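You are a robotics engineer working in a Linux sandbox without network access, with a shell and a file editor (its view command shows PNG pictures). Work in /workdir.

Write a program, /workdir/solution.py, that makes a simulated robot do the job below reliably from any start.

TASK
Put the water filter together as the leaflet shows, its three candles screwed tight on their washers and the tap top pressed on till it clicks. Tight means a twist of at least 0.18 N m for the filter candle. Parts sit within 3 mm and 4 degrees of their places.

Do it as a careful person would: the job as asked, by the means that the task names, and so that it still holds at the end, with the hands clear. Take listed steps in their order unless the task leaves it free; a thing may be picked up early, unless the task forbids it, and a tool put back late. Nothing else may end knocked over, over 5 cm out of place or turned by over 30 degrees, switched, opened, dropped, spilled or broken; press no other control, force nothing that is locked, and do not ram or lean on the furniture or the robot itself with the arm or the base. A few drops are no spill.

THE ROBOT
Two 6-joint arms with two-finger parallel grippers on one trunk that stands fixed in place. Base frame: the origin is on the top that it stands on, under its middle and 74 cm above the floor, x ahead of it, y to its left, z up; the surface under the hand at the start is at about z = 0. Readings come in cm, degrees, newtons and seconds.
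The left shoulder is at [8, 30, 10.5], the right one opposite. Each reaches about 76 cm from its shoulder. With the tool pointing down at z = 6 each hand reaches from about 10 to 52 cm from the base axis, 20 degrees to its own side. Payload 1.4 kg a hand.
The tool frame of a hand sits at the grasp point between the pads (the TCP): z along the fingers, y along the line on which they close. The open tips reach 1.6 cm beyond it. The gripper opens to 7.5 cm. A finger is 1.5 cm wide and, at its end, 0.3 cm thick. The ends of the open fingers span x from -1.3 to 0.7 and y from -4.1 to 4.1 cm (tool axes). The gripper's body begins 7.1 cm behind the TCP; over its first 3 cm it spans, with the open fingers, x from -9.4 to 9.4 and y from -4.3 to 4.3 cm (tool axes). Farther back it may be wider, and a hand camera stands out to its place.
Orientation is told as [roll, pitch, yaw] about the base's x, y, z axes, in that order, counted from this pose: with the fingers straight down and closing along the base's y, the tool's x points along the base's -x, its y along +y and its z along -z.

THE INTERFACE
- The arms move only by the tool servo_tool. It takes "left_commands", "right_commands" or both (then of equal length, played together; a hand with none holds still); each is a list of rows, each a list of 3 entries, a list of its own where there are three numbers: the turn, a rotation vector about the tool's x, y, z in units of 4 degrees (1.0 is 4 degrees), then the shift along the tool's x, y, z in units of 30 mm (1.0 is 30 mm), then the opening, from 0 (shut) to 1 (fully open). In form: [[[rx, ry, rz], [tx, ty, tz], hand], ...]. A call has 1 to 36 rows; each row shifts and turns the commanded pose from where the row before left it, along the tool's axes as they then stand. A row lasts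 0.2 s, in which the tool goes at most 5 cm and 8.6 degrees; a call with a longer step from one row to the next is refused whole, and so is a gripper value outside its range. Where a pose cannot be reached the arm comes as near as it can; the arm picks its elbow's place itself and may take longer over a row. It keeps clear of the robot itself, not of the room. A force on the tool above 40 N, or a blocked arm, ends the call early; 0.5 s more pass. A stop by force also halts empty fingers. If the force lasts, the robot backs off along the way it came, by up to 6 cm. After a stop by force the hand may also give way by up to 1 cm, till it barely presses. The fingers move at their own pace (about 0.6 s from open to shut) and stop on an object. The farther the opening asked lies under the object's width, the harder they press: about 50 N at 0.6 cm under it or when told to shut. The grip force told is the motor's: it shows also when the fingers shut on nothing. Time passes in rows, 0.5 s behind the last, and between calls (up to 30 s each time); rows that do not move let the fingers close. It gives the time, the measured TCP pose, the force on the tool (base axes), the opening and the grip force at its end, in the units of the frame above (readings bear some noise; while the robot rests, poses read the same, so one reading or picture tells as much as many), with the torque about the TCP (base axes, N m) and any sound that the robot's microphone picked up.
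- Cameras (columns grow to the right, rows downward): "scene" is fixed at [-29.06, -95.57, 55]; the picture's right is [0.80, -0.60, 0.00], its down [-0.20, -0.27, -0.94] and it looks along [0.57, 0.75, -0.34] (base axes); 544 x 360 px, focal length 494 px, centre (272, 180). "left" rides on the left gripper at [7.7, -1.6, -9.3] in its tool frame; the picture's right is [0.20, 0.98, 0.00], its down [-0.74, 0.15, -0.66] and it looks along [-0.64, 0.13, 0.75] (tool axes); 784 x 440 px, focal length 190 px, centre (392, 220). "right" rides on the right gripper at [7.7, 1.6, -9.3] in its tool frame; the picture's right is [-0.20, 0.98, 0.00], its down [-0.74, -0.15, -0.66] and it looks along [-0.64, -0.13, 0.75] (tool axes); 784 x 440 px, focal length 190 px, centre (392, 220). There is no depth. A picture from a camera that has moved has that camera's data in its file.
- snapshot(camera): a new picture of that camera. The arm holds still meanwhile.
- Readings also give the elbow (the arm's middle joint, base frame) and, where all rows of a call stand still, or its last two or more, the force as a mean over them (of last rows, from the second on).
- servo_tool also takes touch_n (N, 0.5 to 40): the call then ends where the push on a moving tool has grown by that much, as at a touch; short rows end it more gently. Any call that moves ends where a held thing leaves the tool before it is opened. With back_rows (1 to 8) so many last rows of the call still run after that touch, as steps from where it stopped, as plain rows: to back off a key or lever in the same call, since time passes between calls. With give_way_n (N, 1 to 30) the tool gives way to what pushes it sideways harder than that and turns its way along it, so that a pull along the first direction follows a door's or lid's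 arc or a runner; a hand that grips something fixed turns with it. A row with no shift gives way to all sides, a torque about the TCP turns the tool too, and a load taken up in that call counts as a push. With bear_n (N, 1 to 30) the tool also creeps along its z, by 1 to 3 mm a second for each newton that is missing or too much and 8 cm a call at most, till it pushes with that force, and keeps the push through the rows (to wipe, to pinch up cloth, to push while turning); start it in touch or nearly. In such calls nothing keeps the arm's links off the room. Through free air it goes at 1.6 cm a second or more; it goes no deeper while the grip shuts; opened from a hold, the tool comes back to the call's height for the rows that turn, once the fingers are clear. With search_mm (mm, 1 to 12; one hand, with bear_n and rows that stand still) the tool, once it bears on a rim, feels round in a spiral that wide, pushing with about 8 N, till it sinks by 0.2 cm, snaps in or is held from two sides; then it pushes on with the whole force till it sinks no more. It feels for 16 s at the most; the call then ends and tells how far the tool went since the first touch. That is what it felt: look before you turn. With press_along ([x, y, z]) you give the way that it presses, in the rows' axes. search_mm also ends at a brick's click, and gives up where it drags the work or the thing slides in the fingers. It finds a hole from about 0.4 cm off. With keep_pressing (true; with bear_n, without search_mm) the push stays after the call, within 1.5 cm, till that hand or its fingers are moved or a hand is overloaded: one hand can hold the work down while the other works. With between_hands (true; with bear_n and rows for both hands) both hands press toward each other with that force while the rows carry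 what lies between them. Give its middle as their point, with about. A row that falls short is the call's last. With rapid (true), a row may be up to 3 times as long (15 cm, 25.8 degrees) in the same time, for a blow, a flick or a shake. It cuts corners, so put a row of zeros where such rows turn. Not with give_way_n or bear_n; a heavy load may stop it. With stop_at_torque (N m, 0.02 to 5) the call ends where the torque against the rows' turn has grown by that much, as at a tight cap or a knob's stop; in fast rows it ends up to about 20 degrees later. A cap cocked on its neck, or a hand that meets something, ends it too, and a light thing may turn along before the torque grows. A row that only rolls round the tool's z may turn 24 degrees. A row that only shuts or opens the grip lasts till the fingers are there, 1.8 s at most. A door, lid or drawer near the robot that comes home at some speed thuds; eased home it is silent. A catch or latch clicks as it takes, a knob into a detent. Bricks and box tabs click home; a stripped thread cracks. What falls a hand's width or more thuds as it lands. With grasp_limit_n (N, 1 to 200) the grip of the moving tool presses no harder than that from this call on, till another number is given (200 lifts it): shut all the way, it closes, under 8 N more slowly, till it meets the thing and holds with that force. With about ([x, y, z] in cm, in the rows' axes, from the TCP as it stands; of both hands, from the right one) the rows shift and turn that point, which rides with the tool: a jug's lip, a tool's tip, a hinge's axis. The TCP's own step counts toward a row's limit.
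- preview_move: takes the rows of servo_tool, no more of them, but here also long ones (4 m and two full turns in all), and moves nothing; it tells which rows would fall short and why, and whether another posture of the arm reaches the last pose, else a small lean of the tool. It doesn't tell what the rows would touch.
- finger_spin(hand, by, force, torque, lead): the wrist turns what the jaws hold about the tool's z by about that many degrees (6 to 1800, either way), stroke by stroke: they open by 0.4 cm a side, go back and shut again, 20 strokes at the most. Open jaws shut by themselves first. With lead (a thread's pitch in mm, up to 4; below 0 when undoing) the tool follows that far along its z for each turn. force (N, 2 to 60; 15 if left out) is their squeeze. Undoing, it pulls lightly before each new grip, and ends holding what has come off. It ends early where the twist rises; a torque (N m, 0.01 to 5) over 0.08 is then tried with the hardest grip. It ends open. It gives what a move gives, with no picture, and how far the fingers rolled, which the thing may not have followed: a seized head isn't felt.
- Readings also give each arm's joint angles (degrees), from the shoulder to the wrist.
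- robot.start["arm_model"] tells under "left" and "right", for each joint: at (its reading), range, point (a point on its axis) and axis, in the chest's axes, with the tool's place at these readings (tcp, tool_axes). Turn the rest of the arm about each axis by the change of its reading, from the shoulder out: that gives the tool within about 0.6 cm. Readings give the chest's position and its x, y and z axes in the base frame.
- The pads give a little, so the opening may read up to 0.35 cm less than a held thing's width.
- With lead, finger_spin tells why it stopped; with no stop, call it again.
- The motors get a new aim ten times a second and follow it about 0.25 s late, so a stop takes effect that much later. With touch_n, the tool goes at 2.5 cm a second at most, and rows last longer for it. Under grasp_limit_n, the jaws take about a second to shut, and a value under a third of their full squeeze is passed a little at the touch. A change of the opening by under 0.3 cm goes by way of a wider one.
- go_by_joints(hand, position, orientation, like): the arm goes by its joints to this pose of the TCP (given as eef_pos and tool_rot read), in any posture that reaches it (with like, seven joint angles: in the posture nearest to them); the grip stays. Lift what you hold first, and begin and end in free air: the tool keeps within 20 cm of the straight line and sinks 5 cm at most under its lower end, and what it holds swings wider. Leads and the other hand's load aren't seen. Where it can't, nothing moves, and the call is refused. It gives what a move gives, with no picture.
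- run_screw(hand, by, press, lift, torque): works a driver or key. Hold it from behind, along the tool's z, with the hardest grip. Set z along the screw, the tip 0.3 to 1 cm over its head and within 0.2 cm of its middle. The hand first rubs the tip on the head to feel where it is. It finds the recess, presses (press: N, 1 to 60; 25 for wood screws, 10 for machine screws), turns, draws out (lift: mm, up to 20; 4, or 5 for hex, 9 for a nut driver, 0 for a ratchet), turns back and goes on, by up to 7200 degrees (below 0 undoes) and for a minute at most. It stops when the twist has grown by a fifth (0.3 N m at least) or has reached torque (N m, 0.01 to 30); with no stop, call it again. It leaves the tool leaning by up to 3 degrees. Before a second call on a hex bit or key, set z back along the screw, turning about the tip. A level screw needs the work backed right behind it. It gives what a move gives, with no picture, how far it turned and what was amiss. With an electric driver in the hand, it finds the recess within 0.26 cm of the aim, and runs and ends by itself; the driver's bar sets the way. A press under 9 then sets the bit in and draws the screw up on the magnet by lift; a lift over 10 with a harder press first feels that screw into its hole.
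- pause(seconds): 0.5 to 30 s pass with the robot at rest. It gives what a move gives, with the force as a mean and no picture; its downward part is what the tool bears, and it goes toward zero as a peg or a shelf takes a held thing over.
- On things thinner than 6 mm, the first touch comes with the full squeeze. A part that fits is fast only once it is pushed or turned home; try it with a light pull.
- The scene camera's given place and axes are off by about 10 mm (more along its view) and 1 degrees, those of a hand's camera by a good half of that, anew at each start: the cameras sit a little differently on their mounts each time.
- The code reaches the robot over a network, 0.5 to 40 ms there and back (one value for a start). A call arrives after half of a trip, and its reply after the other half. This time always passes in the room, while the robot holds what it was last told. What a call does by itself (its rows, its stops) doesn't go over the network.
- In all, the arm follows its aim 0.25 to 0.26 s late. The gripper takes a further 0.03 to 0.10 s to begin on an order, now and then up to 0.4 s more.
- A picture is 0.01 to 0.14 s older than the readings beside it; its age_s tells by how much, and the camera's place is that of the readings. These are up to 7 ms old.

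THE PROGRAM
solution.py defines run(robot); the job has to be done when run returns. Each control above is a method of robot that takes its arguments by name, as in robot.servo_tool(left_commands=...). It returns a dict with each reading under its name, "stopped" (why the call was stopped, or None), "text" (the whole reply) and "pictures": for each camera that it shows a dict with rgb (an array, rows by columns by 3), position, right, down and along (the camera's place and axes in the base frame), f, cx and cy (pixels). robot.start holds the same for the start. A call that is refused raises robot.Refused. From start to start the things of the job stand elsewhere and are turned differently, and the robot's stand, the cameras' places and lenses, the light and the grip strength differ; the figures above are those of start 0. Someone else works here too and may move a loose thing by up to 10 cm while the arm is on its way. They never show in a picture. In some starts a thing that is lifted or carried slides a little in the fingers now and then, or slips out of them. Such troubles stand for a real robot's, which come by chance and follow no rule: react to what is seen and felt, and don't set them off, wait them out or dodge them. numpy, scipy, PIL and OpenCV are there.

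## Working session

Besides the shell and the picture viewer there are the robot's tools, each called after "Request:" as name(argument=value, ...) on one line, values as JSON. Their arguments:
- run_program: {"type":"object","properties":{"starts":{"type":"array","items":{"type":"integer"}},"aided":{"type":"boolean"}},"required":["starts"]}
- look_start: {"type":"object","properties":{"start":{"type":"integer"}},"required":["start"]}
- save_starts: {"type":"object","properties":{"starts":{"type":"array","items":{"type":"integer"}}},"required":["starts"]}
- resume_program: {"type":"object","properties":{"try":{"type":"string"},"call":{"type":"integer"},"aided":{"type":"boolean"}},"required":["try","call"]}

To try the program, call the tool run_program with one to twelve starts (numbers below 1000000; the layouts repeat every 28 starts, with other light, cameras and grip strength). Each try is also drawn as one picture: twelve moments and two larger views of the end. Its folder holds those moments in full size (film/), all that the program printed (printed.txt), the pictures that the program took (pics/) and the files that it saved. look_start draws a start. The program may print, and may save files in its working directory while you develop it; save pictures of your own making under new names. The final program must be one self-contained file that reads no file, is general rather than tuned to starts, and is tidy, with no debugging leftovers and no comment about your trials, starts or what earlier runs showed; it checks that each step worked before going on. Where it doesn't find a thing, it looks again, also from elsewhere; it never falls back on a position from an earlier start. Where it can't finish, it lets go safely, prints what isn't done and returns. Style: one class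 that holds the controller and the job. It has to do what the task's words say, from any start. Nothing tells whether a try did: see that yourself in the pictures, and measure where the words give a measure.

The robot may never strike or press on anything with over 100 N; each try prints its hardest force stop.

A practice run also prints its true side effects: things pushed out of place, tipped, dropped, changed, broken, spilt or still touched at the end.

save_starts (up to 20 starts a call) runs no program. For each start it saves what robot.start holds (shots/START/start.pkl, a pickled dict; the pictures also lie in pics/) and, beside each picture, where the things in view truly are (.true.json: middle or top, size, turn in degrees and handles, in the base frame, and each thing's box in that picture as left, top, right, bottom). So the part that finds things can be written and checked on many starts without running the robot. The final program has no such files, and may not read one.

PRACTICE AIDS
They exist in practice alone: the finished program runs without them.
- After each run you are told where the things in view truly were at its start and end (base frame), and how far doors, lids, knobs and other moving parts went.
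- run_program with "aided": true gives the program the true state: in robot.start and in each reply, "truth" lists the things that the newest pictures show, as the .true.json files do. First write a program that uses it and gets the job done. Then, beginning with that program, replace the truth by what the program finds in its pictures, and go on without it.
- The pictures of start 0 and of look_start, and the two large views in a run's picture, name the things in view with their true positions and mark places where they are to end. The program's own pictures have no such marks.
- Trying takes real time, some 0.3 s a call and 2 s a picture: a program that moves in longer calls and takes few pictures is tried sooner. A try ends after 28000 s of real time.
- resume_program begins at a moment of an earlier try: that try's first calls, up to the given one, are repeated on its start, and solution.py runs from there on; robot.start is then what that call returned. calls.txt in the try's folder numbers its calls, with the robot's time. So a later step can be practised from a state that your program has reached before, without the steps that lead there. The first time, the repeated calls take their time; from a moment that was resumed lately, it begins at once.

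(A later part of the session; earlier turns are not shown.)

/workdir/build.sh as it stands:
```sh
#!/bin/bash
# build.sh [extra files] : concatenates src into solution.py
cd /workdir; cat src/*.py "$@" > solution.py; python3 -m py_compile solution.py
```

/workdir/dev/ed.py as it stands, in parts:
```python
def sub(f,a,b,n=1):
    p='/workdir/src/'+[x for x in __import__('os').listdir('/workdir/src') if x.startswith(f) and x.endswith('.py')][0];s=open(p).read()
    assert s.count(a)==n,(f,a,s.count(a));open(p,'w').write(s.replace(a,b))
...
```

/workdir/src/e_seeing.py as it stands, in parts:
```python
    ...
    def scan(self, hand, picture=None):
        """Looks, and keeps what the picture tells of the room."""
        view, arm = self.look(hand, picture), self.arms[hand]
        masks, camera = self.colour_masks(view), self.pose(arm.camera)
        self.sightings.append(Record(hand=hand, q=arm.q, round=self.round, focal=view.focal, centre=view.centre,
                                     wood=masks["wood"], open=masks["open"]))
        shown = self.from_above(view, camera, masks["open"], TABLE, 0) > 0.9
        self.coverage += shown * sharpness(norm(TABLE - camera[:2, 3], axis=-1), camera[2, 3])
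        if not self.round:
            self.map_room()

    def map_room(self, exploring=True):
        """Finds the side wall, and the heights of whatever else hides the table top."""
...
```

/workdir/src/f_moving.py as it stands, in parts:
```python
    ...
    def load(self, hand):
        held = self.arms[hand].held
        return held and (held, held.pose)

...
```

```bash
cd /workdir && cat src/h_handling.py src/i_screwing.py src/j_job.py
```

```text
    # ------------------------------------------------------------ taking and placing

    def confirm(self, hand, *parts):
        """Looks, and insists that these parts are where they are thought to be."""
        parts = [part for part in parts if part]
        before = [self.pose(part) for part in parts]
        view = self.look(hand)
        for part, T in zip(parts, before):
            fit = view.fits[part.at]
            part.missed += bool(fit and fit.absent)
            if fit and part.missed or norm((self.pose(part) - T)[:3, 3]) > 2:
                raise Setback("the %s is not where it was" % part.kind)

    def come_near(self, hand, goal, *parts):
        """Goes to the goal (a function of the estimate), with a look at the parts on the way."""
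        stops = [shift(0, 0, up) @ goal() @ shift(0, 0, -back) for up, back in ((6, 5), (3, 7), (0, 9), (9, 0), (0, 5))]
        free = self.clearance(hand, self.joints_for(hand, np.array(stops)), load=self.load(hand)) > 1.5
        if free.any() and norm((self.pose(hand) - goal())[:3, 3]) > 12:
            self.go(hand, stops[free.argmax()])
            self.confirm(hand, *parts)
        self.go(hand, goal())
        self.confirm(hand, *parts)

    def pick(self, plan, part):
        hand, arm, grip = plan.hand, self.arms[plan.hand], GRIPS[part.kind]

        def tool(up):
            return shift(*self.pose(part)[:3, 3] + [0, 0, up]) @ turn(2, plan.pick_yaw) @ plan.grip
        self.park(OTHER[hand])
        arm.gap = grip.width + grip.play
        self.come_near(hand, lambda: tool(SOLIDS[part.kind][:, 5].max() - grip.low + 2), part)
        self.settle(hand, tool(0.2))
        self.confirm(hand, part)
        for _ in range(3):
            if norm((self.pose(hand) - tool(0))[:3, 3]) > 0.13:
                self.settle(hand, tool(0))
        self.set_gap(hand, 0)
        self.note("shut", hand, part)
        if abs(self.reply[hand + "_finger_gap"] - grip.width + 0.1) > 0.45:
            raise Setback("the fingers missed the %s" % part.kind)
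        self.attach(part, hand)
        arm.held, plan.offset = part, heading(self.pose(part)[:2, 0]) - plan.pick_yaw
        self.centre_in_fingers(part, plan)
        self.settle(hand, shift(0, 0, 4) @ self.pose(hand))
        self.confirm(hand, part)

    def centre_in_fingers(self, part, plan):
        """Closing fingers draw a part to their middle and shake it a little."""
        pinch = inv(part.pose) @ shift(0.15, 0, 1.15)
        self.loosen(part, adjoint(pinch) @ spread([0.05, 0.3, 0.05], [2, 1.2, 2]) @ adjoint(pinch).T)
        point = apply(turn(2, -plan.offset) @ plan.grip, (0.15, 0, 1.15))
        across = part.pose[1, :3]
        row, off = np.r_[across, np.cross(point, across)], apply(part.pose, point)[1]
        self.learn(self.relative(part, part.parent)[1], np.outer(row, row) / 0.05 ** 2, -row * off / 0.05 ** 2)

    def seat_pose(self, seat, up=0.0):
        return self.pose(seat.on) @ shift(0, 0, up) @ seat.pose

    def off_seat(self, part, seat):
        """The small motion that leads from the seat to the part."""
        return as_motion(inv(self.seat_pose(seat)) @ self.pose(part))

    def hover(self, plan, part, seat):
        """Brings the held part over its seat."""
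        yaw = plan.place_yaw + plan.offset - heading(self.pose(seat.on)[:2, 0])
        fitted = part.kind == "deck" and seat.on
        seat.pose = shift(*seat.pose[:3, 3]) @ turn(2, 120 * round(yaw / 120) if fitted else yaw)
        top = self.seat_rises(part)[-1] + 0.4 if seat.on else 3
        self.come_near(plan.hand, lambda: self.seat_pose(seat, top) @ inv(part.pose), part, seat.on)

    def line_up(self, hand, part, seat, up):
        """Holds the part that high over its seat, and in line with it."""
        self.settle(hand, self.seat_pose(seat, up) @ inv(part.pose))
        self.confirm(hand, part, seat.on)
        for _ in range(3):
            self.note("hover", hand, part, seat)
            if norm(self.off_seat(part, seat)[:2]) < 0.11:
                break
            self.settle(hand, self.seat_pose(seat, up) @ inv(part.pose))

    def lower(self, hand, part, seat, up, wiggle=0.0):
        """Aims the part at that height over its seat, circling if asked; gives the height that it reaches."""
        poses = self.line(hand, self.seat_pose(seat, up) @ inv(part.pose), 0.3)
        if wiggle:
            share = np.linspace(0, 1, 21)
            radius, angle = wiggle * np.minimum(1, np.minimum(2 * share, 8 - 8 * share)), 5 * np.pi * share
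            poses += list(shift(radius * np.cos(angle), radius * np.sin(angle), 0) @ poses[-1])
        stopped = self.play(hand, poses)
        self.note("lower", hand, part, seat, up, wiggle)
        if stopped:
            raise Setback("the %s hand was stopped (%s)" % (hand, stopped))
        return self.off_seat(part, seat)[2]

    def insert(self, hand, part, seat):
        """Leads the part down into its seat; where it stays on the rim, it is eased in or lifted and led in anew."""
        entry = SEATS[part.kind].entry
        for _ in range(4):
            self.line_up(hand, part, seat, entry + 0.55)
            for up in np.linspace(entry, -0.35, 2 + int(entry + 0.2))[1:]:
                if not any(self.lower(hand, part, seat, up, wiggle) < max(up + 0.35, 0.2) for wiggle in (0, 0.3, 0.5)):
                    break
            else:
                return
        raise Setback("the %s does not go in" % part.kind)

    def press_till_click(self, hand, part, seat):
        for up in (-0.7, -1.1, -1.6, -2.2):
            if "snap" in self.heard:
                return
            self.lower(hand, part, seat, up)
        if "snap" not in self.heard:
            raise Setback("the %s does not click" % part.kind)

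    def release(self, hand, part, seat):
        """Lets go and draws back."""
        arm, grip = self.arms[hand], GRIPS[part.kind]
        self.slide(hand, self.pose(hand))
        self.set_gap(hand, grip.width + grip.play)
        arm.held = None
        self.put(part, seat.on, seat.pose, spread(0.25, [3, 3, 1]) if seat.on else spread([0.3, 0.3, 0.02], [0.1, 0.1, 2]))
        if seat.on:
            self.loosen_stack(0.05)
        self.settle(hand, self.pose(hand) @ shift(0, 0, -3.5))

    def loosen_stack(self, by):
        """Allows for the filter having been nudged along the table."""
        self.loosen(self.all_of("base")[0], spread([by, by, 0], [0, 0, 6 * by]))

    def check_seated(self, hand, part, seat):
        self.confirm(hand, part, seat.on)
        off = self.off_seat(part, seat)
        self.note("seated", hand, part, seat)
        if norm(off[:2]) > 0.35 or off[2] > 0.2 or norm(off[3:5]) > 1.2 * DEG + 0.1 / SOLIDS[part.kind][0, 3]:
            raise Setback("the %s does not sit right" % part.kind)
        matrix = inv(spread([0.06, 0.06, 0.02], [0.2, 0.2, 90]))
        self.learn(self.relative(part, seat.on)[1], matrix, -matrix @ off)

    def set_down(self, plan, part):
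        self.hover(plan, part, plan.seat)
        self.lower(plan.hand, part, plan.seat, -0.3)
        self.release(plan.hand, part, plan.seat)
        self.confirm(plan.hand, part)

    # ------------------------------------------------------------ screwing

    def best_stroke(self, hand, candle):
        """The grip and the two yaws between which the hand can turn a candle farthest."""
        ease, strokes = self.ease(hand, candle, self.pose(candle), [0])[0], []
        for count in range(3, 14):
            spans = np.array([np.roll(ease, -k, 1) for k in range(count)])
            worth = np.minimum(spans.min(0) - 1.1, 0) * 100 + 10 * count + 10 * spans.mean(0)
            tilt, first = np.unravel_index(worth.argmax(), worth.shape)
            strokes.append(Record(worth=worth.max(), hand=hand, grip=grip_pose("candle", TILTS[tilt], 1),
                                  end=YAWS[first], start=YAWS[first] + 10 * (count - 1)))
        return max(strokes, key=lambda stroke: stroke.worth)

    def swing(self, stroke, candle, start, end, sink=0.0, **options):
        """Swings the hand round the candle's axis; gives the yaw reached and the twist against the hand."""
        hand, yaws = stroke.hand, np.linspace(start, end, int(abs(end - start) / 7.5) + 2)[1:]
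        tools = shift(*self.pose(candle)[:3, 3] - [0, 0, sink]) @ turn(2, yaws) @ stroke.grip
        stopped = self.play(hand, link_frames(hand, self.joints_for(hand, tools) + self.arms[hand].trim)[6], **options)
        if stopped and "torque" not in stopped:
            raise Setback("the %s hand was stopped (%s)" % (hand, stopped))
        reached = end + (heading(self.pose(hand)[:2, 1]) - 90 - end + 180) % 360 - 180 if stopped else end
        self.note("swing", hand, candle, reached)
        return reached, np.inf if stopped else self.reply[hand + "_torque"][2]

    def tighten(self, stroke, candle, yaw):
        """Turns on in small steps, while the twist holds up; tells whether it has become tight."""
        twists = []
        while yaw - 3 > stroke.end - 8 and len(twists) < 8:
            yaw, twist = self.swing(stroke, candle, yaw, yaw - 3, 0.1)
            twists.append(twist)
            if len(twists) >= 4 and np.mean(twists[-3:]) > 0.32 or len(twists) >= 3 and np.mean(twists[-3:]) < 0.08:
                break
        return yaw, len(twists) >= 4 and np.mean(twists[-4:]) > 0.22

    def screw_down(self, candle):
        """Turns a candle, stroke by stroke, until it is tight on its washer."""
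        stroke = max((self.best_stroke(hand, candle) for hand in SIDES), key=lambda s: s.worth + 20 * (s.hand == "left"))
        hand, gap = stroke.hand, GRIPS["candle"].width + 1.3

        def tool():
            return shift(*self.pose(candle)[:3, 3]) @ turn(2, stroke.start) @ stroke.grip
        self.park(OTHER[hand])
        self.arms[hand].gap = gap
        self.come_near(hand, lambda: tool() @ shift(0, 0, -3), candle)
        turned, tight = 0, False
        while not tight:
            if turned > 2400:
                raise Setback("the candle does not get tight")
            self.settle(hand, tool())
            self.set_gap(hand, 0)
            yaw, left = stroke.start, candle.pose[2, 3] - THREAD_END
            while yaw > stroke.end and not tight:
                goal = max(yaw - 30, stroke.end) if left < 0.14 else stroke.end
                yaw, twist = self.swing(stroke, candle, yaw, goal, 0.1, stop_at_torque=0.25)
                if twist > 0.16:
                    yaw, tight = self.tighten(stroke, candle, yaw)
            self.set_gap(hand, gap)
            turned += stroke.start - yaw
            candle.pose = shift(0, 0, -min(PITCH * (stroke.start - yaw) / 360, max(left, 0))) @ candle.pose
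            self.loosen(candle, spread([0.01, 0.01, 0.04], 0.1))
            self.loosen_stack(0.4 if tight else 0.05)
            if tight:
                self.settle(hand, self.pose(hand) @ shift(0, 0, -3.5))
            else:
                self.swing(stroke, candle, yaw, stroke.start)
            self.confirm(hand, candle, candle.parent)
            self.note("stroke", turned, candle.pose[:3, 3])
        if candle.pose[2, 3] > THREAD_END + 0.2:
            raise Setback("the candle binds above its washer")

    # ------------------------------------------------------------ the steps of the leaflet

    def next_seat(self, kind):
        """The seat for a part of this kind; of the three studs, the farthest free one."""
        on, taken = self.all_of(SEATS[kind].on)[0], [part.seat.pose[:2, 3] for part in self.all_of(kind) if part.seat]
        places = [TAP] if kind in ("seal", "tap top") else STUDS if COUNTS[kind] == 3 else [(0, 0, 0)]
        places = [at for at in places if all(norm(at[:2] - other) > 1 for other in taken)]
        at = max(places, key=lambda at: norm((apply(self.pose(on), at) - shoulder("left")[:3, 3])[:2]))
        return Record(on=on, pose=shift(*at[:2], SEATS[kind].height))

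    def fit(self, kind):
        """Takes a part of this kind to its seat."""
        seat = self.next_seat(kind)
        for _ in range(2):
            plan, part = max(((self.direct_plan(part, seat), part) for part in self.all_of(kind) if not part.seat),
                             key=lambda option: option[0].ease)
            relay = self.relay_plan(part, seat) if plan.ease < 0.7 else plan
            if relay.ease < plan.ease + 0.2:
                break
            self.note("relay", kind, relay.hand, relay.ease, relay.tilt, relay.seat.pose[:2, 3])
            self.pick(relay, part)
            self.set_down(relay, part)
        self.note("plan", kind, plan.hand, plan.ease, plan.tilt, plan.pick_yaw, plan.place_yaw)
        if plan.ease < 0.15:
            raise Setback("no hand can take the %s to its place" % kind)
        self.pick(plan, part)
        self.hover(plan, part, seat)
        self.heard = ""
        self.insert(plan.hand, part, seat)
        if kind == "tap top":
            self.press_till_click(plan.hand, part, seat)
        self.release(plan.hand, part, seat)
        self.check_seated(plan.hand, part, seat)
        part.seat = seat
        if kind == "candle":
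            self.screw_down(part)
```

```bash
cd /workdir && cat dev/harness.py dev/x6.py dev/lib.py dev/t10.py dev/ed.py dev/n.sh dev/ov.py
```

```text
# ---- development harness
import pickle, os, time, traceback, copy
class Recorder:
    def __init__(s, robot, n=0):
        s.r = robot; s.start = robot.start; s.Refused = robot.Refused; s.n = n; s.log = []; s.last={}; s.hands=None
        s.log.append(('start', None, s.strip(robot.start)))
    def watch(s, r):
        if 'left_eef_pos' in r: s.hands=(r['left_eef_pos'],r['right_eef_pos'])
        for t in r.get('truth',[]):
            if t['name'] in NAMES and COUNTS[NAMES[t['name']]]==1:
                old=s.last.get(t['name']);s.last[t['name']]=t
                if old and old['foot_top_z'][0]<.1 and t['foot_top_z'][0]<.1 and norm(np.subtract(old['centre'],t['centre']))>1: say(s.n,'MOVED',t['name'],old['centre'],t['centre'],old['yaw'],t['yaw'],t['tilt'],s.hands)
    def strip(s, r):
        r = dict(r); r['pictures'] = {k: {a: b for a, b in p.items() if a != 'rgb'} for k, p in r.get('pictures', {}).items()}
        return r
    def __getattr__(s, name):
        def call(**kw):
            s.n += 1; r = getattr(s.r, name)(**kw); s.log.append((name, kw, s.strip(r)))
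            if r.get('heard') or r['stopped']: say(s.n,name,'HEARD',r.get('heard'),'STOPPED',r['stopped'])
            s.watch(r)
            return r
        return call
def state(job): return {k: v for k, v in vars(job).items() if k not in ('robot', 'room')}
NAMES={'water filter base':'base','tap seal':'seal','tap top':'tap top','candle deck':'deck','sealing washer':'washer','upper tank':'tank','filter lid':'lid','strainer cup':'strainer','filler cap':'cap','filter candle':'candle'}
def true_pose(t):
    k=NAMES[t['name']];c=np.array(t['centre'],float);c[2]=t['foot_top_z'][0]
    if k=='base': return shift(*c)@turn(2,t['yaw']+90)@shift(1.79,0,0)
    if k=='deck': return shift(*c)@turn(2,t['yaw']+90)@shift(-.8,0,0)
    return shift(*c)
np.set_printoptions(linewidth=200,suppress=True,precision=2)
def truth_of(job,part):
    ts=[t for t in job.robot.log[-1][2].get('truth',[]) if NAMES.get(t['name'])==part.kind]
    return min(ts,key=lambda t:norm(true_pose(t)[:3,3]-job.pose(part)[:3,3]),default=None)
def fs(f): return 'none' if f is None else f'n{f.count} sh{f.share:.2f} col{f.colours:.2f} sur{f.surprise:.0f}{f" m{f.marks}:{f.marks_share:.2f}" if f.marks>3 else ""} {"ok" if f.good else "BAD"}'
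def draw(job,view,sc=2):
    im=cv2.resize(cv2.convertScaleAbs(view.rgb[:,:,::-1]*(1-.3*(view.free[...,None]==0)),alpha=1.3),None,fx=sc,fy=sc,interpolation=cv2.INTER_CUBIC)
    C=job.pose(job.arms[view.hand].camera)
    for p in job.parts:
        e=expected_edges(view,C,p.kind,job.pose(p),job.scene(p))
        if e is None: continue
        u=project(view,apply(inv(C)@job.pose(p),e.points));off,ok=edge_offsets(view,u,e,2)
        for a,o,g in zip(u,off,ok): cv2.circle(im,tuple(int(b) for b in ((a+.5)*sc-.5).round()),1,(0,255,0) if g and abs(o)<.8 else (0,255,255) if g else (0,0,255),-1)
    return im
LOG=[]
def say(*a):
    open('notes.txt','a').write(' '.join(str(x) for x in a)+'\n')
def sounds(job):
    return job.reply.get('heard','')
class Dev(FilterAssembly):
    pictures=True
    def note(s,what,*a):
        n=s.robot.n
        if what=='look':
            hand,view=a
            say(n,'look',hand,'; '.join(p.kind+' '+fs(f) for p in s.parts for f in [view.fits.get(p.at)] if f and (not f.good or p.parent==hand or norm(s.pose(p)[:3,3]-s.pose(hand)[:3,3])<14)))
            if s.pictures: cv2.imwrite(f'o{n:04d}.jpg',draw(s,view))
        elif what=='swing':
            hand,part,yaw=a;t=truth_of(s,part);b=truth_of(s,part.parent)
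            say(n,'swing',round(yaw),s.reply[hand+'_torque'][2],s.reply[hand+'_contact_force'],t and (t['yaw'],t['foot_top_z'][0],t['tilt']),b and (b['yaw'],b['tilt']))
        elif what=='shut':
            hand,part=a;say(n,'shut',s.reply[hand+'_finger_gap'],s.reply[hand+'_grip_force'],s.reply[hand+'_contact_force'],[(t['centre'],t['tilt']) for t in [truth_of(s,part)] if t])
        elif what in('hover','lower','seated'):
            hand,part,seat=a[:3];e=s.off_seat(part,seat);t,b=truth_of(s,part),seat.on and truth_of(s,seat.on)
            M,J=s.relative(part,seat.on);sg=np.sqrt(np.diag(J@s.covariance@J.T))
            tr=None
            if t and b:
                U=min([true_pose(b)@turn(2,a) for a in (0,120,240)],key=lambda U:norm(U[:2,0]-s.pose(seat.on)[:2,0])) if seat.on.kind in PERIODS else shift(*true_pose(b)[:3,3])@turn(2,heading(s.pose(seat.on)[:2,0]))
                tr=(inv(U@seat.pose)@true_pose(t))[:3,3]
            say(n,what,part.kind,'est',e[:3],(e[3:]/DEG).round(1),'sig',sg[:3],'true',tr,t and t['tilt'],b and b['tilt'],'F',s.reply[hand+'_contact_force'],*[round(x,2) for x in a[3:]])
        elif what!='try': say(n,what,*a)
    def checkpoint(s,name,**more):
        pickle.dump((state(s),s.robot.n,more),open(f'ck_{name}.pkl','wb'));say('checkpoint',name,'call',s.robot.n)
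def resume(robot,run,name):
    st,n,more=pickle.load(open(f'/workdir/runs/{run}/ck_{name}.pkl','rb'))
    job=Dev.__new__(Dev);vars(job).update(st);job.room=None;job.robot=Recorder(robot,n);return job,Record(**more)
def guarded(f):
    def run(robot):
        box=[]
        try: f(robot,box)
        except Exception: traceback.print_exc(limit=-3)
        if box: pickle.dump(box[0].robot.log,open('log.pkl','wb'));box[0].checkpoint('end')
    return run
@guarded
def run(robot,box):
    job=Dev(Recorder(robot));box.append(job)
    job.survey()
    for n,kind in enumerate(STEPS):
        job.checkpoint(f'{n}')
        job.fit(kind)
    job.park('left');print('done')
import glob,pickle,sys,time,json,os
exec(compile(''.join(open(f).read() for f in sorted(glob.glob('/workdir/src/*.py'))),'/workdir/solution.py','exec'))
from sheet import sheet
np.set_printoptions(linewidth=200,suppress=True,precision=2)
NAMES={'water filter base':'base','tap seal':'seal','tap top':'tap top','candle deck':'deck','sealing washer':'washer','upper tank':'tank','filter lid':'lid','strainer cup':'strainer','filler cap':'cap','filter candle':'candle'}
def true_pose(t):
    k=NAMES[t['name']];c=np.array(t['centre'],float);c[2]=t['foot_top_z'][0]
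    if k=='base': return shift(*c)@turn(2,t['yaw']+90)@shift(1.79,0,0)
    if k=='deck': return shift(*c)@turn(2,t['yaw']+90)@shift(-.8,0,0)
    return shift(*c)
def draw(job,view,sc=2):
    im=cv2.resize(cv2.convertScaleAbs(view.rgb[:,:,::-1]*(1-.3*(view.free[...,None]==0)),alpha=1.3),None,fx=sc,fy=sc,interpolation=cv2.INTER_CUBIC)
    C=job.pose(job.arms[view.hand].camera)
    for p in job.parts:
        e=expected_edges(view,C,p.kind,job.pose(p),job.scene(p))
        if e is None: continue
        u=project(view,apply(inv(C)@job.pose(p),e.points));off,ok=edge_offsets(view,u,e,2)
        for a,o,g in zip(u,off,ok): cv2.circle(im,tuple(int(b) for b in ((a+.5)*sc-.5).round()),1,(0,255,0) if g and abs(o)<.8 else (0,255,255) if g else (0,0,255),-1)
    return im
def fs(f): return 'none' if f is None else f'n{f.count} sh{f.share:.2f} col{f.colours:.2f} sur{f.surprise:.0f}{f" m{f.marks}:{f.marks_share:.2f}" if f.marks>3 else ""} {"ok" if f.good else "BAD"}'
def load_log(run):
    L=pickle.load(open(f'runs/{run}/log.pkl','rb'))
    for c in ('left','right','scene'):
        files=sorted(glob.glob(f'runs/{run}/pics/*_{c}.png'),key=lambda f:int(os.path.basename(f).split('_')[0]))
        ps=[r['pictures'][c] for name,kw,r in L if c in r['pictures']]
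        for p,f in zip(ps[::-1],files[::-1]): p['rgb']=cv2.imread(f)[:,:,::-1].copy()
    return L
class Replay:
    def __init__(s,L): s.L=L;s.n=0;s.start=L[0][2];s.Refused=RuntimeError
    def __getattr__(s,name):
        def call(**kw):
            s.n+=1;assert s.L[s.n][0]==name,(s.n,name,s.L[s.n][0]);return s.L[s.n][2]
        return call
def rescan(L,note=None,each=None,stop=None):
    """runs the estimator over a log's pictures, whatever moves were made"""
    job=FilterAssembly(Record(start=L[0][2]))
    if note: job.note=note
    for h in SIDES:
        v=job.scan(h,L[0][2]['pictures'][h])
        if each: each(job,v,0)
    for n,(name,kw,r) in enumerate(L[:stop]):
        if name=='servo_tool': job.take_reading(r,'left' if 'left_commands' in kw else 'right',[])
        if name=='snapshot' and kw['camera']!='scene':
            v=job.scan(kw['camera'],r['pictures'][kw['camera']])
            if each: each(job,v,n)
    return job
def room_picture(job):
    im=cv2.applyColorMap((job.clutter*8).clip(0,255).astype('u1'),cv2.COLORMAP_JET);im=cv2.resize(im,None,fx=4,fy=4,interpolation=0)
    px=lambda x,y:(int((y+75.5)*4),int((x+10.5)*4))
    for p in job.parts: cv2.circle(im,px(*job.pose(p)[:2,3]),int(SOLIDS[p.kind][0,3]*4),(255,255,255),1)
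    cv2.line(im,px(80,-75),px(80,job.wall),(0,255,0));cv2.line(im,px(-10,job.wall),px(80,job.wall),(0,255,0))
    return im[::-1,::-1].copy()
def load_job(path):
    st=pickle.load(open(path,'rb'));st=st[0] if isinstance(st,tuple) else st
    job=FilterAssembly.__new__(FilterAssembly);vars(job).update(st);job.room=None;return job
from lib import *
for run in sys.argv[1:]:
    L=load_log(run);print(run)
    def each(job,v,n):
        print(n,v.hand,[(p.kind,round(heading(job.pose(p)[:2,0])),fs(v.fits.get(p.at))) for p in job.parts if p.kind in PERIODS],len(job.parts))
    job=rescan(L,lambda w,*a:w=='try' and a[1].kind in PERIODS and print('    try',a[1].kind,a[2],fs(a[3])),each,17)
def sub(f,a,b,n=1):
    p='/workdir/src/'+[x for x in __import__('os').listdir('/workdir/src') if x.startswith(f) and x.endswith('.py')][0];s=open(p).read()
    assert s.count(a)==n,(f,a,s.count(a));open(p,'w').write(s.replace(a,b))
def cut(f,a,b,new):
    """replaces from the start of a up to (not including) b"""
    p='/workdir/src/'+[x for x in __import__('os').listdir('/workdir/src') if x.startswith(f) and x.endswith('.py')][0];s=open(p).read()
    i=s.index(a);j=s.index(b,i+1) if b else len(s);open(p,'w').write(s[:i]+new+s[j:])
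#!/bin/bash
cd /workdir; d=$(ls -d runs/* | tail -1); [ -n "$1" ] && d=runs/$1
cat $d/notes.txt | sed "s/'name': //; s/'size': [^]]*\], //; s/  */ /g" | cut -c1-230
import sys,cv2
from sheet import sheet
run=sys.argv[1];box=[int(a) for a in sys.argv[3].split(',')] if len(sys.argv)>3 and ',' in sys.argv[3] else [0,0,1568,880] if len(sys.argv)>3 else [380,100,1180,640]
ims=[]
for n in sys.argv[2].split(','):
    im=cv2.imread(f'runs/{run}/o{int(n):04d}.jpg')[box[1]:box[3],box[0]:box[2]].copy();cv2.putText(im,n,(5,25),0,.8,(0,255,255),2);ims.append(im)
sheet(ims,'v/a.png',2,min(1,850/(box[2]-box[0])))
```

```bash
cd /workdir/dev && python3 - <<'E'
from ed import *
sub('e_',"""        if not self.round:
            self.map_room()
""","""        if not self.round:
            self.map_room()
        return view
""")
E
cd /workdir && python3 dev/t10.py 017_start0 009_start1 009_start17 2>&1 | cut -c1-200
```

```text
017_start0
    try base [42.  6.] none
    try base [33. 34.] none
    try deck [34. 36.] n135 sh0.94 col0.99 sur0 m74:0.90 ok
0 left [('deck', -2, 'n135 sh0.94 col0.99 sur0 m74:0.90 ok')] 2
    try base [41.  0.] none
    try base [65. -2.] none
    try base [ 56. -33.] none
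0 right [('deck', -2, 'none')] 4
    try base [54. 84.] none
    try base [42.  6.] n123 sh0.85 col0.82 sur2 m24:1.00 ok
2 left [('deck', -3, 'n82 sh0.94 col0.88 sur2 m43:0.92 ok'), ('base', 1, 'n123 sh0.85 col0.82 sur2 m24:1.00 ok')] 5
4 right [('deck', -3, 'none'), ('base', 1, 'n103 sh0.72 col0.98 sur1 m17:0.53 ok')] 5
6 left [('deck', -3, 'n166 sh0.93 col0.92 sur2 m94:0.91 ok'), ('base', 1, 'n147 sh0.83 col0.95 sur3 m50:0.75 ok')] 7
8 right [('deck', -4, 'n14 sh0.78 col1.00 sur0 ok'), ('base', 1, 'n48 sh0.98 col0.81 sur6 ok')] 13
10 left [('deck', -4, 'n126 sh0.86 col0.99 sur3 m54:0.84 ok'), ('base', 0, 'n71 sh0.96 col0.98 sur0 m8:0.87 ok')] 14
12 right [('deck', -4, 'n12 sh0.91 col0.92 sur0 ok'), ('base', 0, 'n24 sh0.96 col0.79 sur1 m8:0.87 ok')] 14
14 left [('deck', -4, 'n138 sh0.85 col0.98 sur1 m54:0.84 ok'), ('base', 0, 'n180 sh0.91 col0.94 sur5 m45:0.90 ok')] 14
16 right [('deck', -4, 'none'), ('base', 0, 'n70 sh0.80 col1.00 sur1 ok')] 14
009_start1
    try base [ 8. 80.] none
    try deck [ 8. 84.] none
    try deck [-3. 84.] none
    try deck [28. 67.] none
0 left [] 8
    try base [53.  1.] none
    try deck [ 57. -45.] none
    try deck [59.  7.] none
0 right [] 9
    try base [10. 84.] none
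    try base [38. 41.] n144 sh0.91 col0.94 sur0 m37:0.92 ok
    try deck [32. 71.] n139 sh0.91 col1.00 sur1 m62:0.90 ok
2 left [('base', 5, 'n144 sh0.91 col0.94 sur0 m37:0.92 ok'), ('deck', 9, 'n139 sh0.91 col1.00 sur1 m62:0.90 ok')] 11
4 right [('base', 4, 'none'), ('deck', 8, 'none')] 11
6 left [('base', 4, 'n81 sh0.68 col0.95 sur1 m17:0.60 ok'), ('deck', 8, 'none')] 12
8 right [('base', 2, 'n17 sh0.94 col0.89 sur0 m5:0.75 ok'), ('deck', 7, 'n54 sh0.69 col0.88 sur7 m13:0.77 ok')] 12
10 left [('base', 2, 'none'), ('deck', 7, 'none')] 12
12 right [('base', 2, 'n72 sh0.70 col0.85 sur1 m35:0.56 ok'), ('deck', 7, 'n78 sh0.79 col0.93 sur2 m19:0.97 ok')] 12
14 left [('base', 3, 'n45 sh0.85 col1.00 sur4 m5:1.00 ok'), ('deck', 7, 'n156 sh0.93 col0.99 sur5 m73:0.90 ok')] 13
16 right [('base', 2, 'n80 sh0.80 col0.90 sur1 ok'), ('deck', 7, 'n63 sh0.64 col0.92 sur2 m20:0.62 ok')] 13
009_start17
    try base [37. 38.] n207 sh0.86 col0.86 sur0 m47:0.87 ok
    try deck [65.  0.] none
    try deck [73. 21.] none
    try deck [29. 63.] n84 sh0.61 col0.92 sur0 m45:0.63 ok
0 left [('base', 3, 'n207 sh0.86 col0.86 sur0 m47:0.87 ok')] 5
    try deck [ 67. -33.] none
    try deck [64.  1.] none
0 right [('base', 2, 'none')] 5
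    try deck [73. 30.] none
    try deck [73. -7.] none
    try deck [34. 65.] n65 sh0.81 col0.94 sur0 m33:0.81 ok
2 left [('base', 1, 'n168 sh0.92 col0.94 sur3 m32:1.00 ok'), ('deck', -6, 'n65 sh0.81 col0.94 sur0 m33:0.81 ok')] 9
4 right [('base', 1, 'none'), ('deck', -6, 'none')] 9
6 left [('base', 1, 'n132 sh0.89 col0.95 sur1 m27:0.93 ok'), ('deck', -6, 'none')] 10
8 right [('base', 0, 'n16 sh0.81 col0.75 sur4 m5:1.00 ok'), ('deck', -7, 'n61 sh0.79 col0.91 sur2 m8:1.00 ok')] 11
10 left [('base', 0, 'n141 sh0.88 col0.95 sur2 m36:0.97 ok'), ('deck', -7, 'n48 sh0.94 col0.97 sur0 m11:1.00 ok')] 14
12 right [('base', 0, 'n124 sh0.93 col0.89 sur3 m37:0.96 ok'), ('deck', -7, 'n57 sh0.85 col0.89 sur1 m19:0.84 ok')] 14
14 left [('base', 0, 'none'), ('deck', -7, 'n145 sh0.85 col0.93 sur0 m73:0.77 ok')] 14
16 right [('base', 0, 'n101 sh0.71 col0.85 sur3 m32:0.56 ok'), ('deck', -7, 'n50 sh0.65 col0.95 sur0 ok')] 14
```

View /workdir/start0/pics/000_scene.png

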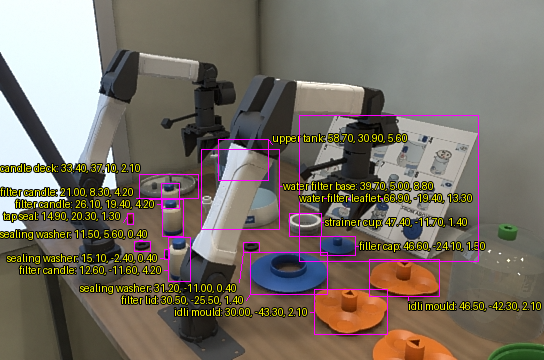

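```bash
cd /workdir && ./build.sh dev/harness.py dev/x6.py && echo ok
```

```text
ok
```

Request:
run_program(starts=[0], aided=true)

```text
start 0: the program ran to its end; ended at 133 s after 99 calls; force stops 0; side effects: wf washer0 is still touched; picture: runs/018_start0/film.png
truly, at the start (base frame, cm): water filter base middle [39.7, 5.0, 8.8], turned -90.0 degrees; tap seal middle [14.9, 20.3, 1.3], turned -97.0 degrees; candle deck middle [33.4, 37.1, 2.1], turned 26.0 degrees; sealing washer middle [31.2, -11.0, 0.4], turned 179.0 degrees; sealing washer middle [11.5, 5.6, 0.4], turned 3.0 degrees; sealing washer middle [15.1, -2.4, 0.4], turned -176.0 degrees; upper tank middle [58.7, 30.9, 5.6], turned -97.0 degrees; filter lid middle [30.5, -25.5, 1.4], turned -90.0 degrees; strainer cup middle [47.4, -11.7, 1.4], turned 20.0 degrees; filler cap middle [46.6, -24.1, 1.5], turned -148.0 degrees; filter candle middle [26.1, 19.4, 4.2], turned -81.0 degrees; filter candle middle [21.0, 8.3, 4.2], turned -37.0 degrees; filter candle middle [12.6, -11.6, 4.2], turned 104.0 degrees; idli mould middle [46.5, -42.3, 2.1], turned -110.0 degrees; idli mould middle [30.0, -43.3, 2.1], turned -55.0 degrees; water filter leaflet middle [66.9, -19.4, 13.3], turned -89.0 degrees
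truly, at the end (base frame, cm): water filter base middle [39.7, 5.0, 8.8], turned -90.0 degrees; candle deck middle [41.1, 5.7, 17.4], turned 30.0 degrees; sealing washer middle [34.9, -3.6, 22.8], turned -173.0 degrees; upper tank middle [58.7, 30.9, 5.6], turned -97.0 degrees; filter lid middle [30.5, -25.5, 1.4], turned -90.0 degrees; strainer cup middle [47.4, -11.7, 1.4], turned 20.0 degrees; filler cap middle [46.6, -24.1, 1.5], turned -148.0 degrees; tap top middle [29.3, 5.0, 8.7], turned -157.0 degrees; filter candle middle [26.1, 19.4, 4.2], turned -81.0 degrees; filter candle middle [21.0, 8.3, 4.2], turned -37.0 degrees; idli mould middle [30.0, -43.3, 2.1], turned -55.0 degrees; water filter leaflet middle [66.9, -19.4, 13.3], turned -89.0 degrees; idli mould middle [27.9, -59.0, 2.1], turned -90.0 degrees; idli mould middle [46.5, -42.3, 2.1], turned -110.0 degrees
Traceback (most recent call last):
  File "solution.py", line 1269, in hover
    self.come_near(plan.hand, lambda: self.seat_pose(seat, top) @ inv(part.pose), part, seat.on)
    ~~~~~~~~~~~~~~^^^^^^^^^^^^^^^^^^^^^^^^^^^^^^^^^^^^^^^^^^^^^^^^^^^^^^^^^^^^^^^^^^^^^^^^^^^^^^
  File "solution.py", line 1221, in come_near
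    self.go(hand, goal())
    ~~~~~~~^^^^^^^^^^^^^^
  File "solution.py", line 1025, in go
    raise Setback("the %s hand did not arrive (%s)" % (hand, stopped))
<run_path>.Setback: the left hand did not arrive (None)
```

```bash
cd /workdir && dev/n.sh | tail -75; python3 - <<'E'
import pickle,numpy as np
L=pickle.load(open('/workdir/runs/018_start0/log.pkl','rb'))
for name,kw,r in L[-4:]:
    print(name, {k:(len(v) if isinstance(v,list) else v) for k,v in kw.items()}); print(r['text'][:1200])
E
```

```text
0 look left 
0 look right 
2 look left strainer n41 sh0.91 col0.11 sur1 BAD
4 look right 
6 look left cap n21 sh0.25 col0.13 sur0 BAD
8 look right 
10 look left 
12 look right 
14 look left 
16 look right 
checkpoint 0 call 16
16 plan seal right 1.7855600086097136 40.0 80.0 50.0
19 look right 
21 look right base n14 sh0.60 col1.00 sur1 BAD; candle n96 sh0.93 col0.93 sur1 ok; seal n28 sh1.00 col0.89 sur1 ok
23 look right deck n25 sh0.59 col0.77 sur1 BAD; candle n96 sh0.78 col0.93 sur1 ok; candle n43 sh0.79 col1.00 sur1 ok; seal n28 sh1.00 col0.79 sur0 ok
25 shut 1.18 50.4 [-0.9, -0.2, -0.6] [([14.8, 20.4, 1.3], 1)]
27 look right candle n100 sh0.90 col0.92 sur2 ok; seal n15 sh0.97 col0.91 sur0 ok
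29 look right seal n13 sh1.00 col0.85 sur0 ok
31 look right seal n15 sh1.00 col0.91 sur0 ok
33 look right seal n15 sh1.00 col0.92 sur0 ok
33 hover seal est [-0.02 0.01 1.78] [ 0.2 -0. -0.2] sig [0.04 0.08 0.04] true [0.03 0.02 1.8 ] 1 0 F [-1.0, 0.6, -0.2]
34 lower seal est [-0. 0.02 0.4 ] [-0.1 0.1 0.2] sig [0.07 0.09 0.06] true [0.03 0.02 0.5 ] 0 0 F [-0.2, 0.2, 0.7] 0.48 0
35 lower seal est [-0.01 -0.06 -0.07] [-0.1 -0. 0.1] sig [0.07 0.09 0.07] true [0.03 0.02 0. ] 0 0 F [-0.1, -0.9, 2.0] -0.35 0
39 look right tank n18 sh0.62 col0.57 sur0 BAD; seal n12 sh0.92 col0.84 sur0 ok
39 seated seal est [-0. -0.05 -0.06] [0.1 0.1 0. ] sig [0.11 0.21 0.11] true [0.03 0.02 0. ] 0 0 F [0.5, -0.2, 0.3]
checkpoint 1 call 39
39 plan tap top left 1.7643370801622404 40.0 -70.0 -30.0
42 look left 
44 look left candle n35 sh0.60 col0.88 sur1 BAD; candle n48 sh0.81 col0.96 sur0 ok; tap top n45 sh1.00 col0.92 sur1 ok; washer n38 sh0.97 col0.92 sur1 ok; seal n12 sh1.00 col0.83 sur3 ok
46 look left strainer n42 sh0.32 col0.66 sur0 BAD; candle n35 sh0.54 col1.00 sur0 BAD; candle n44 sh0.69 col0.91 sur8 ok; tap top n36 sh1.00 col0.89 sur1 ok; washer n80 sh0.99 col0.87 sur4 ok; seal n9 sh1.00 col0.83 sur1 ok
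48 shut 2.93 50.1 [0.4, -0.1, 0.3] [([20.8, -4.2, 1.6], 0)]
50 look left candle n43 sh0.59 col0.93 sur0 BAD; candle n48 sh0.76 col0.94 sur0 ok; tap top n24 sh1.00 col0.90 sur1 ok; washer n39 sh1.00 col0.95 sur1 ok; seal n12 sh1.00 col0.78 sur1 ok
52 look left tap top n28 sh0.94 col0.93 sur0 ok
54 look left tap top n32 sh0.90 col0.96 sur1 ok; seal n16 sh0.88 col0.76 sur0 ok
56 look left tap top n31 sh0.84 col0.95 sur1 ok; seal n11 sh0.91 col0.68 sur0 ok
56 hover tap top est [0.07 0.01 2.9 ] [-0.1 -0.1 0.2] sig [0.04 0.06 0.03] true [0.1 0.05 2.9 ] 1 0 F [0.7, 0.0, 0.8]
57 lower tap top est [0.07 0.05 1.49] [-0.1 -0. 0.3] sig [0.06 0.07 0.05] true [0.02 0.12 1.5 ] 1 0 F [-0.3, -0.6, 0.0] 1.38 0
58 lower tap top est [ 0.04 -0.03 0.68] [-0.5 -0.1 0.3] sig [0.06 0.08 0.06] true [ 0.03 -0.03 0.7 ] 1 0 F [0.0, -0.1, 0.9] 0.52 0
59 lower tap top est [ 0.06 -0.07 0.01] [-0.6 -0.1 0.3] sig [0.07 0.09 0.07] true [ 0.03 -0.03 0.1 ] 0 0 F [-0.5, 0.3, 2.6] -0.35 0
60 servo_tool HEARD snap STOPPED None
60 lower tap top est [ 0.1 -0.04 -0.1 ] [-0.9 -0.4 0.4] sig [0.07 0.09 0.07] true [ 0.03 -0.03 0. ] 0 0 F [-2.2, 0.4, 5.7] -0.7 0.0
64 look left candle n73 sh0.96 col0.95 sur1 ok; tap top n36 sh0.93 col0.95 sur1 ok
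64 seated tap top est [ 0.07 -0.1 -0.08] [-0.9 -0.8 -0. ] sig [0.09 0.16 0.08] true [ 0.03 -0.03 0. ] 0 0 F [0.5, -0.4, -0.8]
checkpoint 2 call 64
64 plan deck left 1.8335426459114534 28.0 -10.0 -10.0
67 look left cap n22 sh0.78 col0.26 sur0 BAD
69 look left deck n176 sh0.87 col0.91 sur2 m107:0.84 ok; candle n23 sh0.50 col1.00 sur0 BAD
71 look left deck n179 sh0.86 col0.86 sur0 m98:0.79 ok; candle n23 sh0.40 col1.00 sur0 BAD
73 shut 1.33 50.2 [-0.4, 0.8, 0.8] [([33.4, 37.2, 2.1], 0)]
75 look left deck n187 sh0.79 col0.87 sur1 m105:0.77 ok; candle n29 sh0.58 col0.97 sur1 BAD
77 look left deck n171 sh0.82 col0.96 sur0 m103:0.84 ok
79 look left deck n166 sh0.85 col0.98 sur0 m101:0.90 ok
79 hover deck est [-0.03 0.1 1.43] [0.7 1.2 0.1] sig [0.04 0.03 0.04] true [0.01 0.11 1.1 ] 2 0 F [1.1, -0.7, -0.6]
80 lower deck est [-0.01 0.06 0.22] [ 0.5 0.8 -0.1] sig [0.06 0.06 0.06] true [ 0.01 0.11 -0.1 ] 1 0 F [0.5, -0.3, 0.3] 0.5 0
81 lower deck est [0.13 0.05 0.03] [-0.1 -0.1 0. ] sig [0.07 0.07 0.07] true [0.01 0.01 0. ] 0 0 F [1.3, -2.8, 1.2] -0.35 0
85 look left deck n125 sh0.90 col0.98 sur0 m61:0.97 ok
85 seated deck est [ 0.07 -0.02 -0.01] [-0.1 -0.2 -0.1] sig [0.06 0.04 0.05] true [0.01 0.01 0. ] 0 0 F [-1.1, 0.3, -1.0]
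checkpoint 3 call 85
85 plan washer left 1.777428714431914 28.0 -60.0 -40.0
88 look left 
90 look left washer n31 sh0.89 col0.90 sur1 ok
92 look left washer n33 sh0.90 col0.87 sur1 ok
96 shut 3.56 49.8 [0.6, -0.4, 1.1] [([31.4, -11.0, 0.4], 1)]
98 look left washer n47 sh0.97 col0.89 sur2 ok
checkpoint end call 99
servo_tool {'left_commands': 1}
time_s: 128.2
left_eef_pos: [30.99, -11.28, 2.33]
left_tool_rot: [-2.6, -28.7, -57.2]
left_contact_force: [0.6, -0.4, 1.1]
left_mean force: [-0.07, 0.12, 1.41]
left_torque: [0.03, 0.01, -0.02]
left_finger_gap: 3.56
left_grip_force: 49.8
left_joint angles: [58.0, 33.0, 0.0, 87.2, 31.1, 87.8, 0.7]
left_elbow: [14.75, 15.89, 32.68]
right_eef_pos: [18.59, -34.59, 32.84]
right_tool_rot: [1.9, -65.2, -21.9]
right_contact_force: [-0.7, 0.6, -0.7]
right_mean force: [0.07, 0.01, 0.02]
right_torque: [-0.02, 0.0, 0.0]
right_finger_gap: 2.87
right_grip_force: 0.0
right_joint angles: [-59.1, -53.9, 0.0, 99.1, 75.6, 54.9, -18.0]
right_elbow: [-3.95, -13.45, 26.12]
left joints allow a turn about the tool's z of: [120.0, -120.0]
chest position: [-0.02, 0.01, 10.5]
chest axes: [[1.0, 0.0, 0.0], [0.0, 1.0, 0.0], [0.0, 0.0, 1.0]]
servo_tool {'left_commands': 5}
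time_s: 129.7
left_eef_pos: [30.98, -11.12, 5.43]
left_tool_rot: [-2.4, -27.7, -57.3]
left_contact_force: [-0.9, -0.1, -1.3]
left_torque: [0.01, -0.01, 0.0]
left_finger_gap: 3.56
left_grip_force: 50.2
left_joint angles: [57.9, 31.9, 0.0, 81.5, 38.9, 87.9, 0.6]
left_elbow: [14.65, 16.46, 33.03]
right_eef_pos: [18.59, -34.59, 32.84]
right_tool_rot: [1.9, -65.2, -21.9]
right_contact_force: [-0.1, -0.2, 0.0]
right_torque: [-0.01, 0.0, -0.03]
right_finger_gap: 2.87
right_grip_force: 0.0
right_joint angles: [-59.1, -53.9, 0.0, 99.1, 75.6, 54.9, -18.0]
right_elbow: [-3.95, -13.45, 26.12]
left joints allow a turn about the tool's z of: [120.0, -120.0]
chest position: [-0.02, 0.01, 10.5]
chest axes: [[1.0, 0.0, 0.0], [0.0, 1.0, 0.0], [0.0, 0.0, 1.0]]
snapshot {'camera': 'left'}
taken
servo_tool {'left_commands': 22}
time_s: 132.5
left_eef_pos: [34.78, -3.42, 24.57]
left_tool_rot: [-2.2, -27.9, -49.2]
left_contact_force: [-0.8, 0.1, -1.2]
left_torque: [-0.04, 0.02, 0.05]
left_finger_gap: 3.56
left_grip_force: 49.8
left_joint angles: [48.4, 34.6, 0.0, 30.9, 86.7, 87.4, -0.7]
left_elbow: [17.45, 17.36, 32.42]
left hand out of reach, approached as far as the arm can: row 10 (row 10: joint 4 at its end (1 is at the shoulder); short by 0.7 cm and 0.0 degrees)
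right_eef_pos: [18.59, -34.59, 32.84]
right_tool_rot: [1.9, -65.2, -21.9]
right_contact_force: [-0.6, -0.7, 0.0]
right_torque: [-0.01, -0.03, -0.01]
right_finger_gap: 2.87
right_grip_force: 0.2
right_joint angles: [-59.1, -53.9, 0.0, 99.1, 75.6, 54.9, -18.0]
right_elbow: [-3.95, -13.45, 26.12]
left joints allow a turn about the tool's z of: [120.0, -120.0]
chest position: [-0.02, 0.01, 10.5]
chest axes: [[1.0, 0.0, 0.0], [0.0, 1.0, 0.0], [0.0, 0.0, 1.0]]
```

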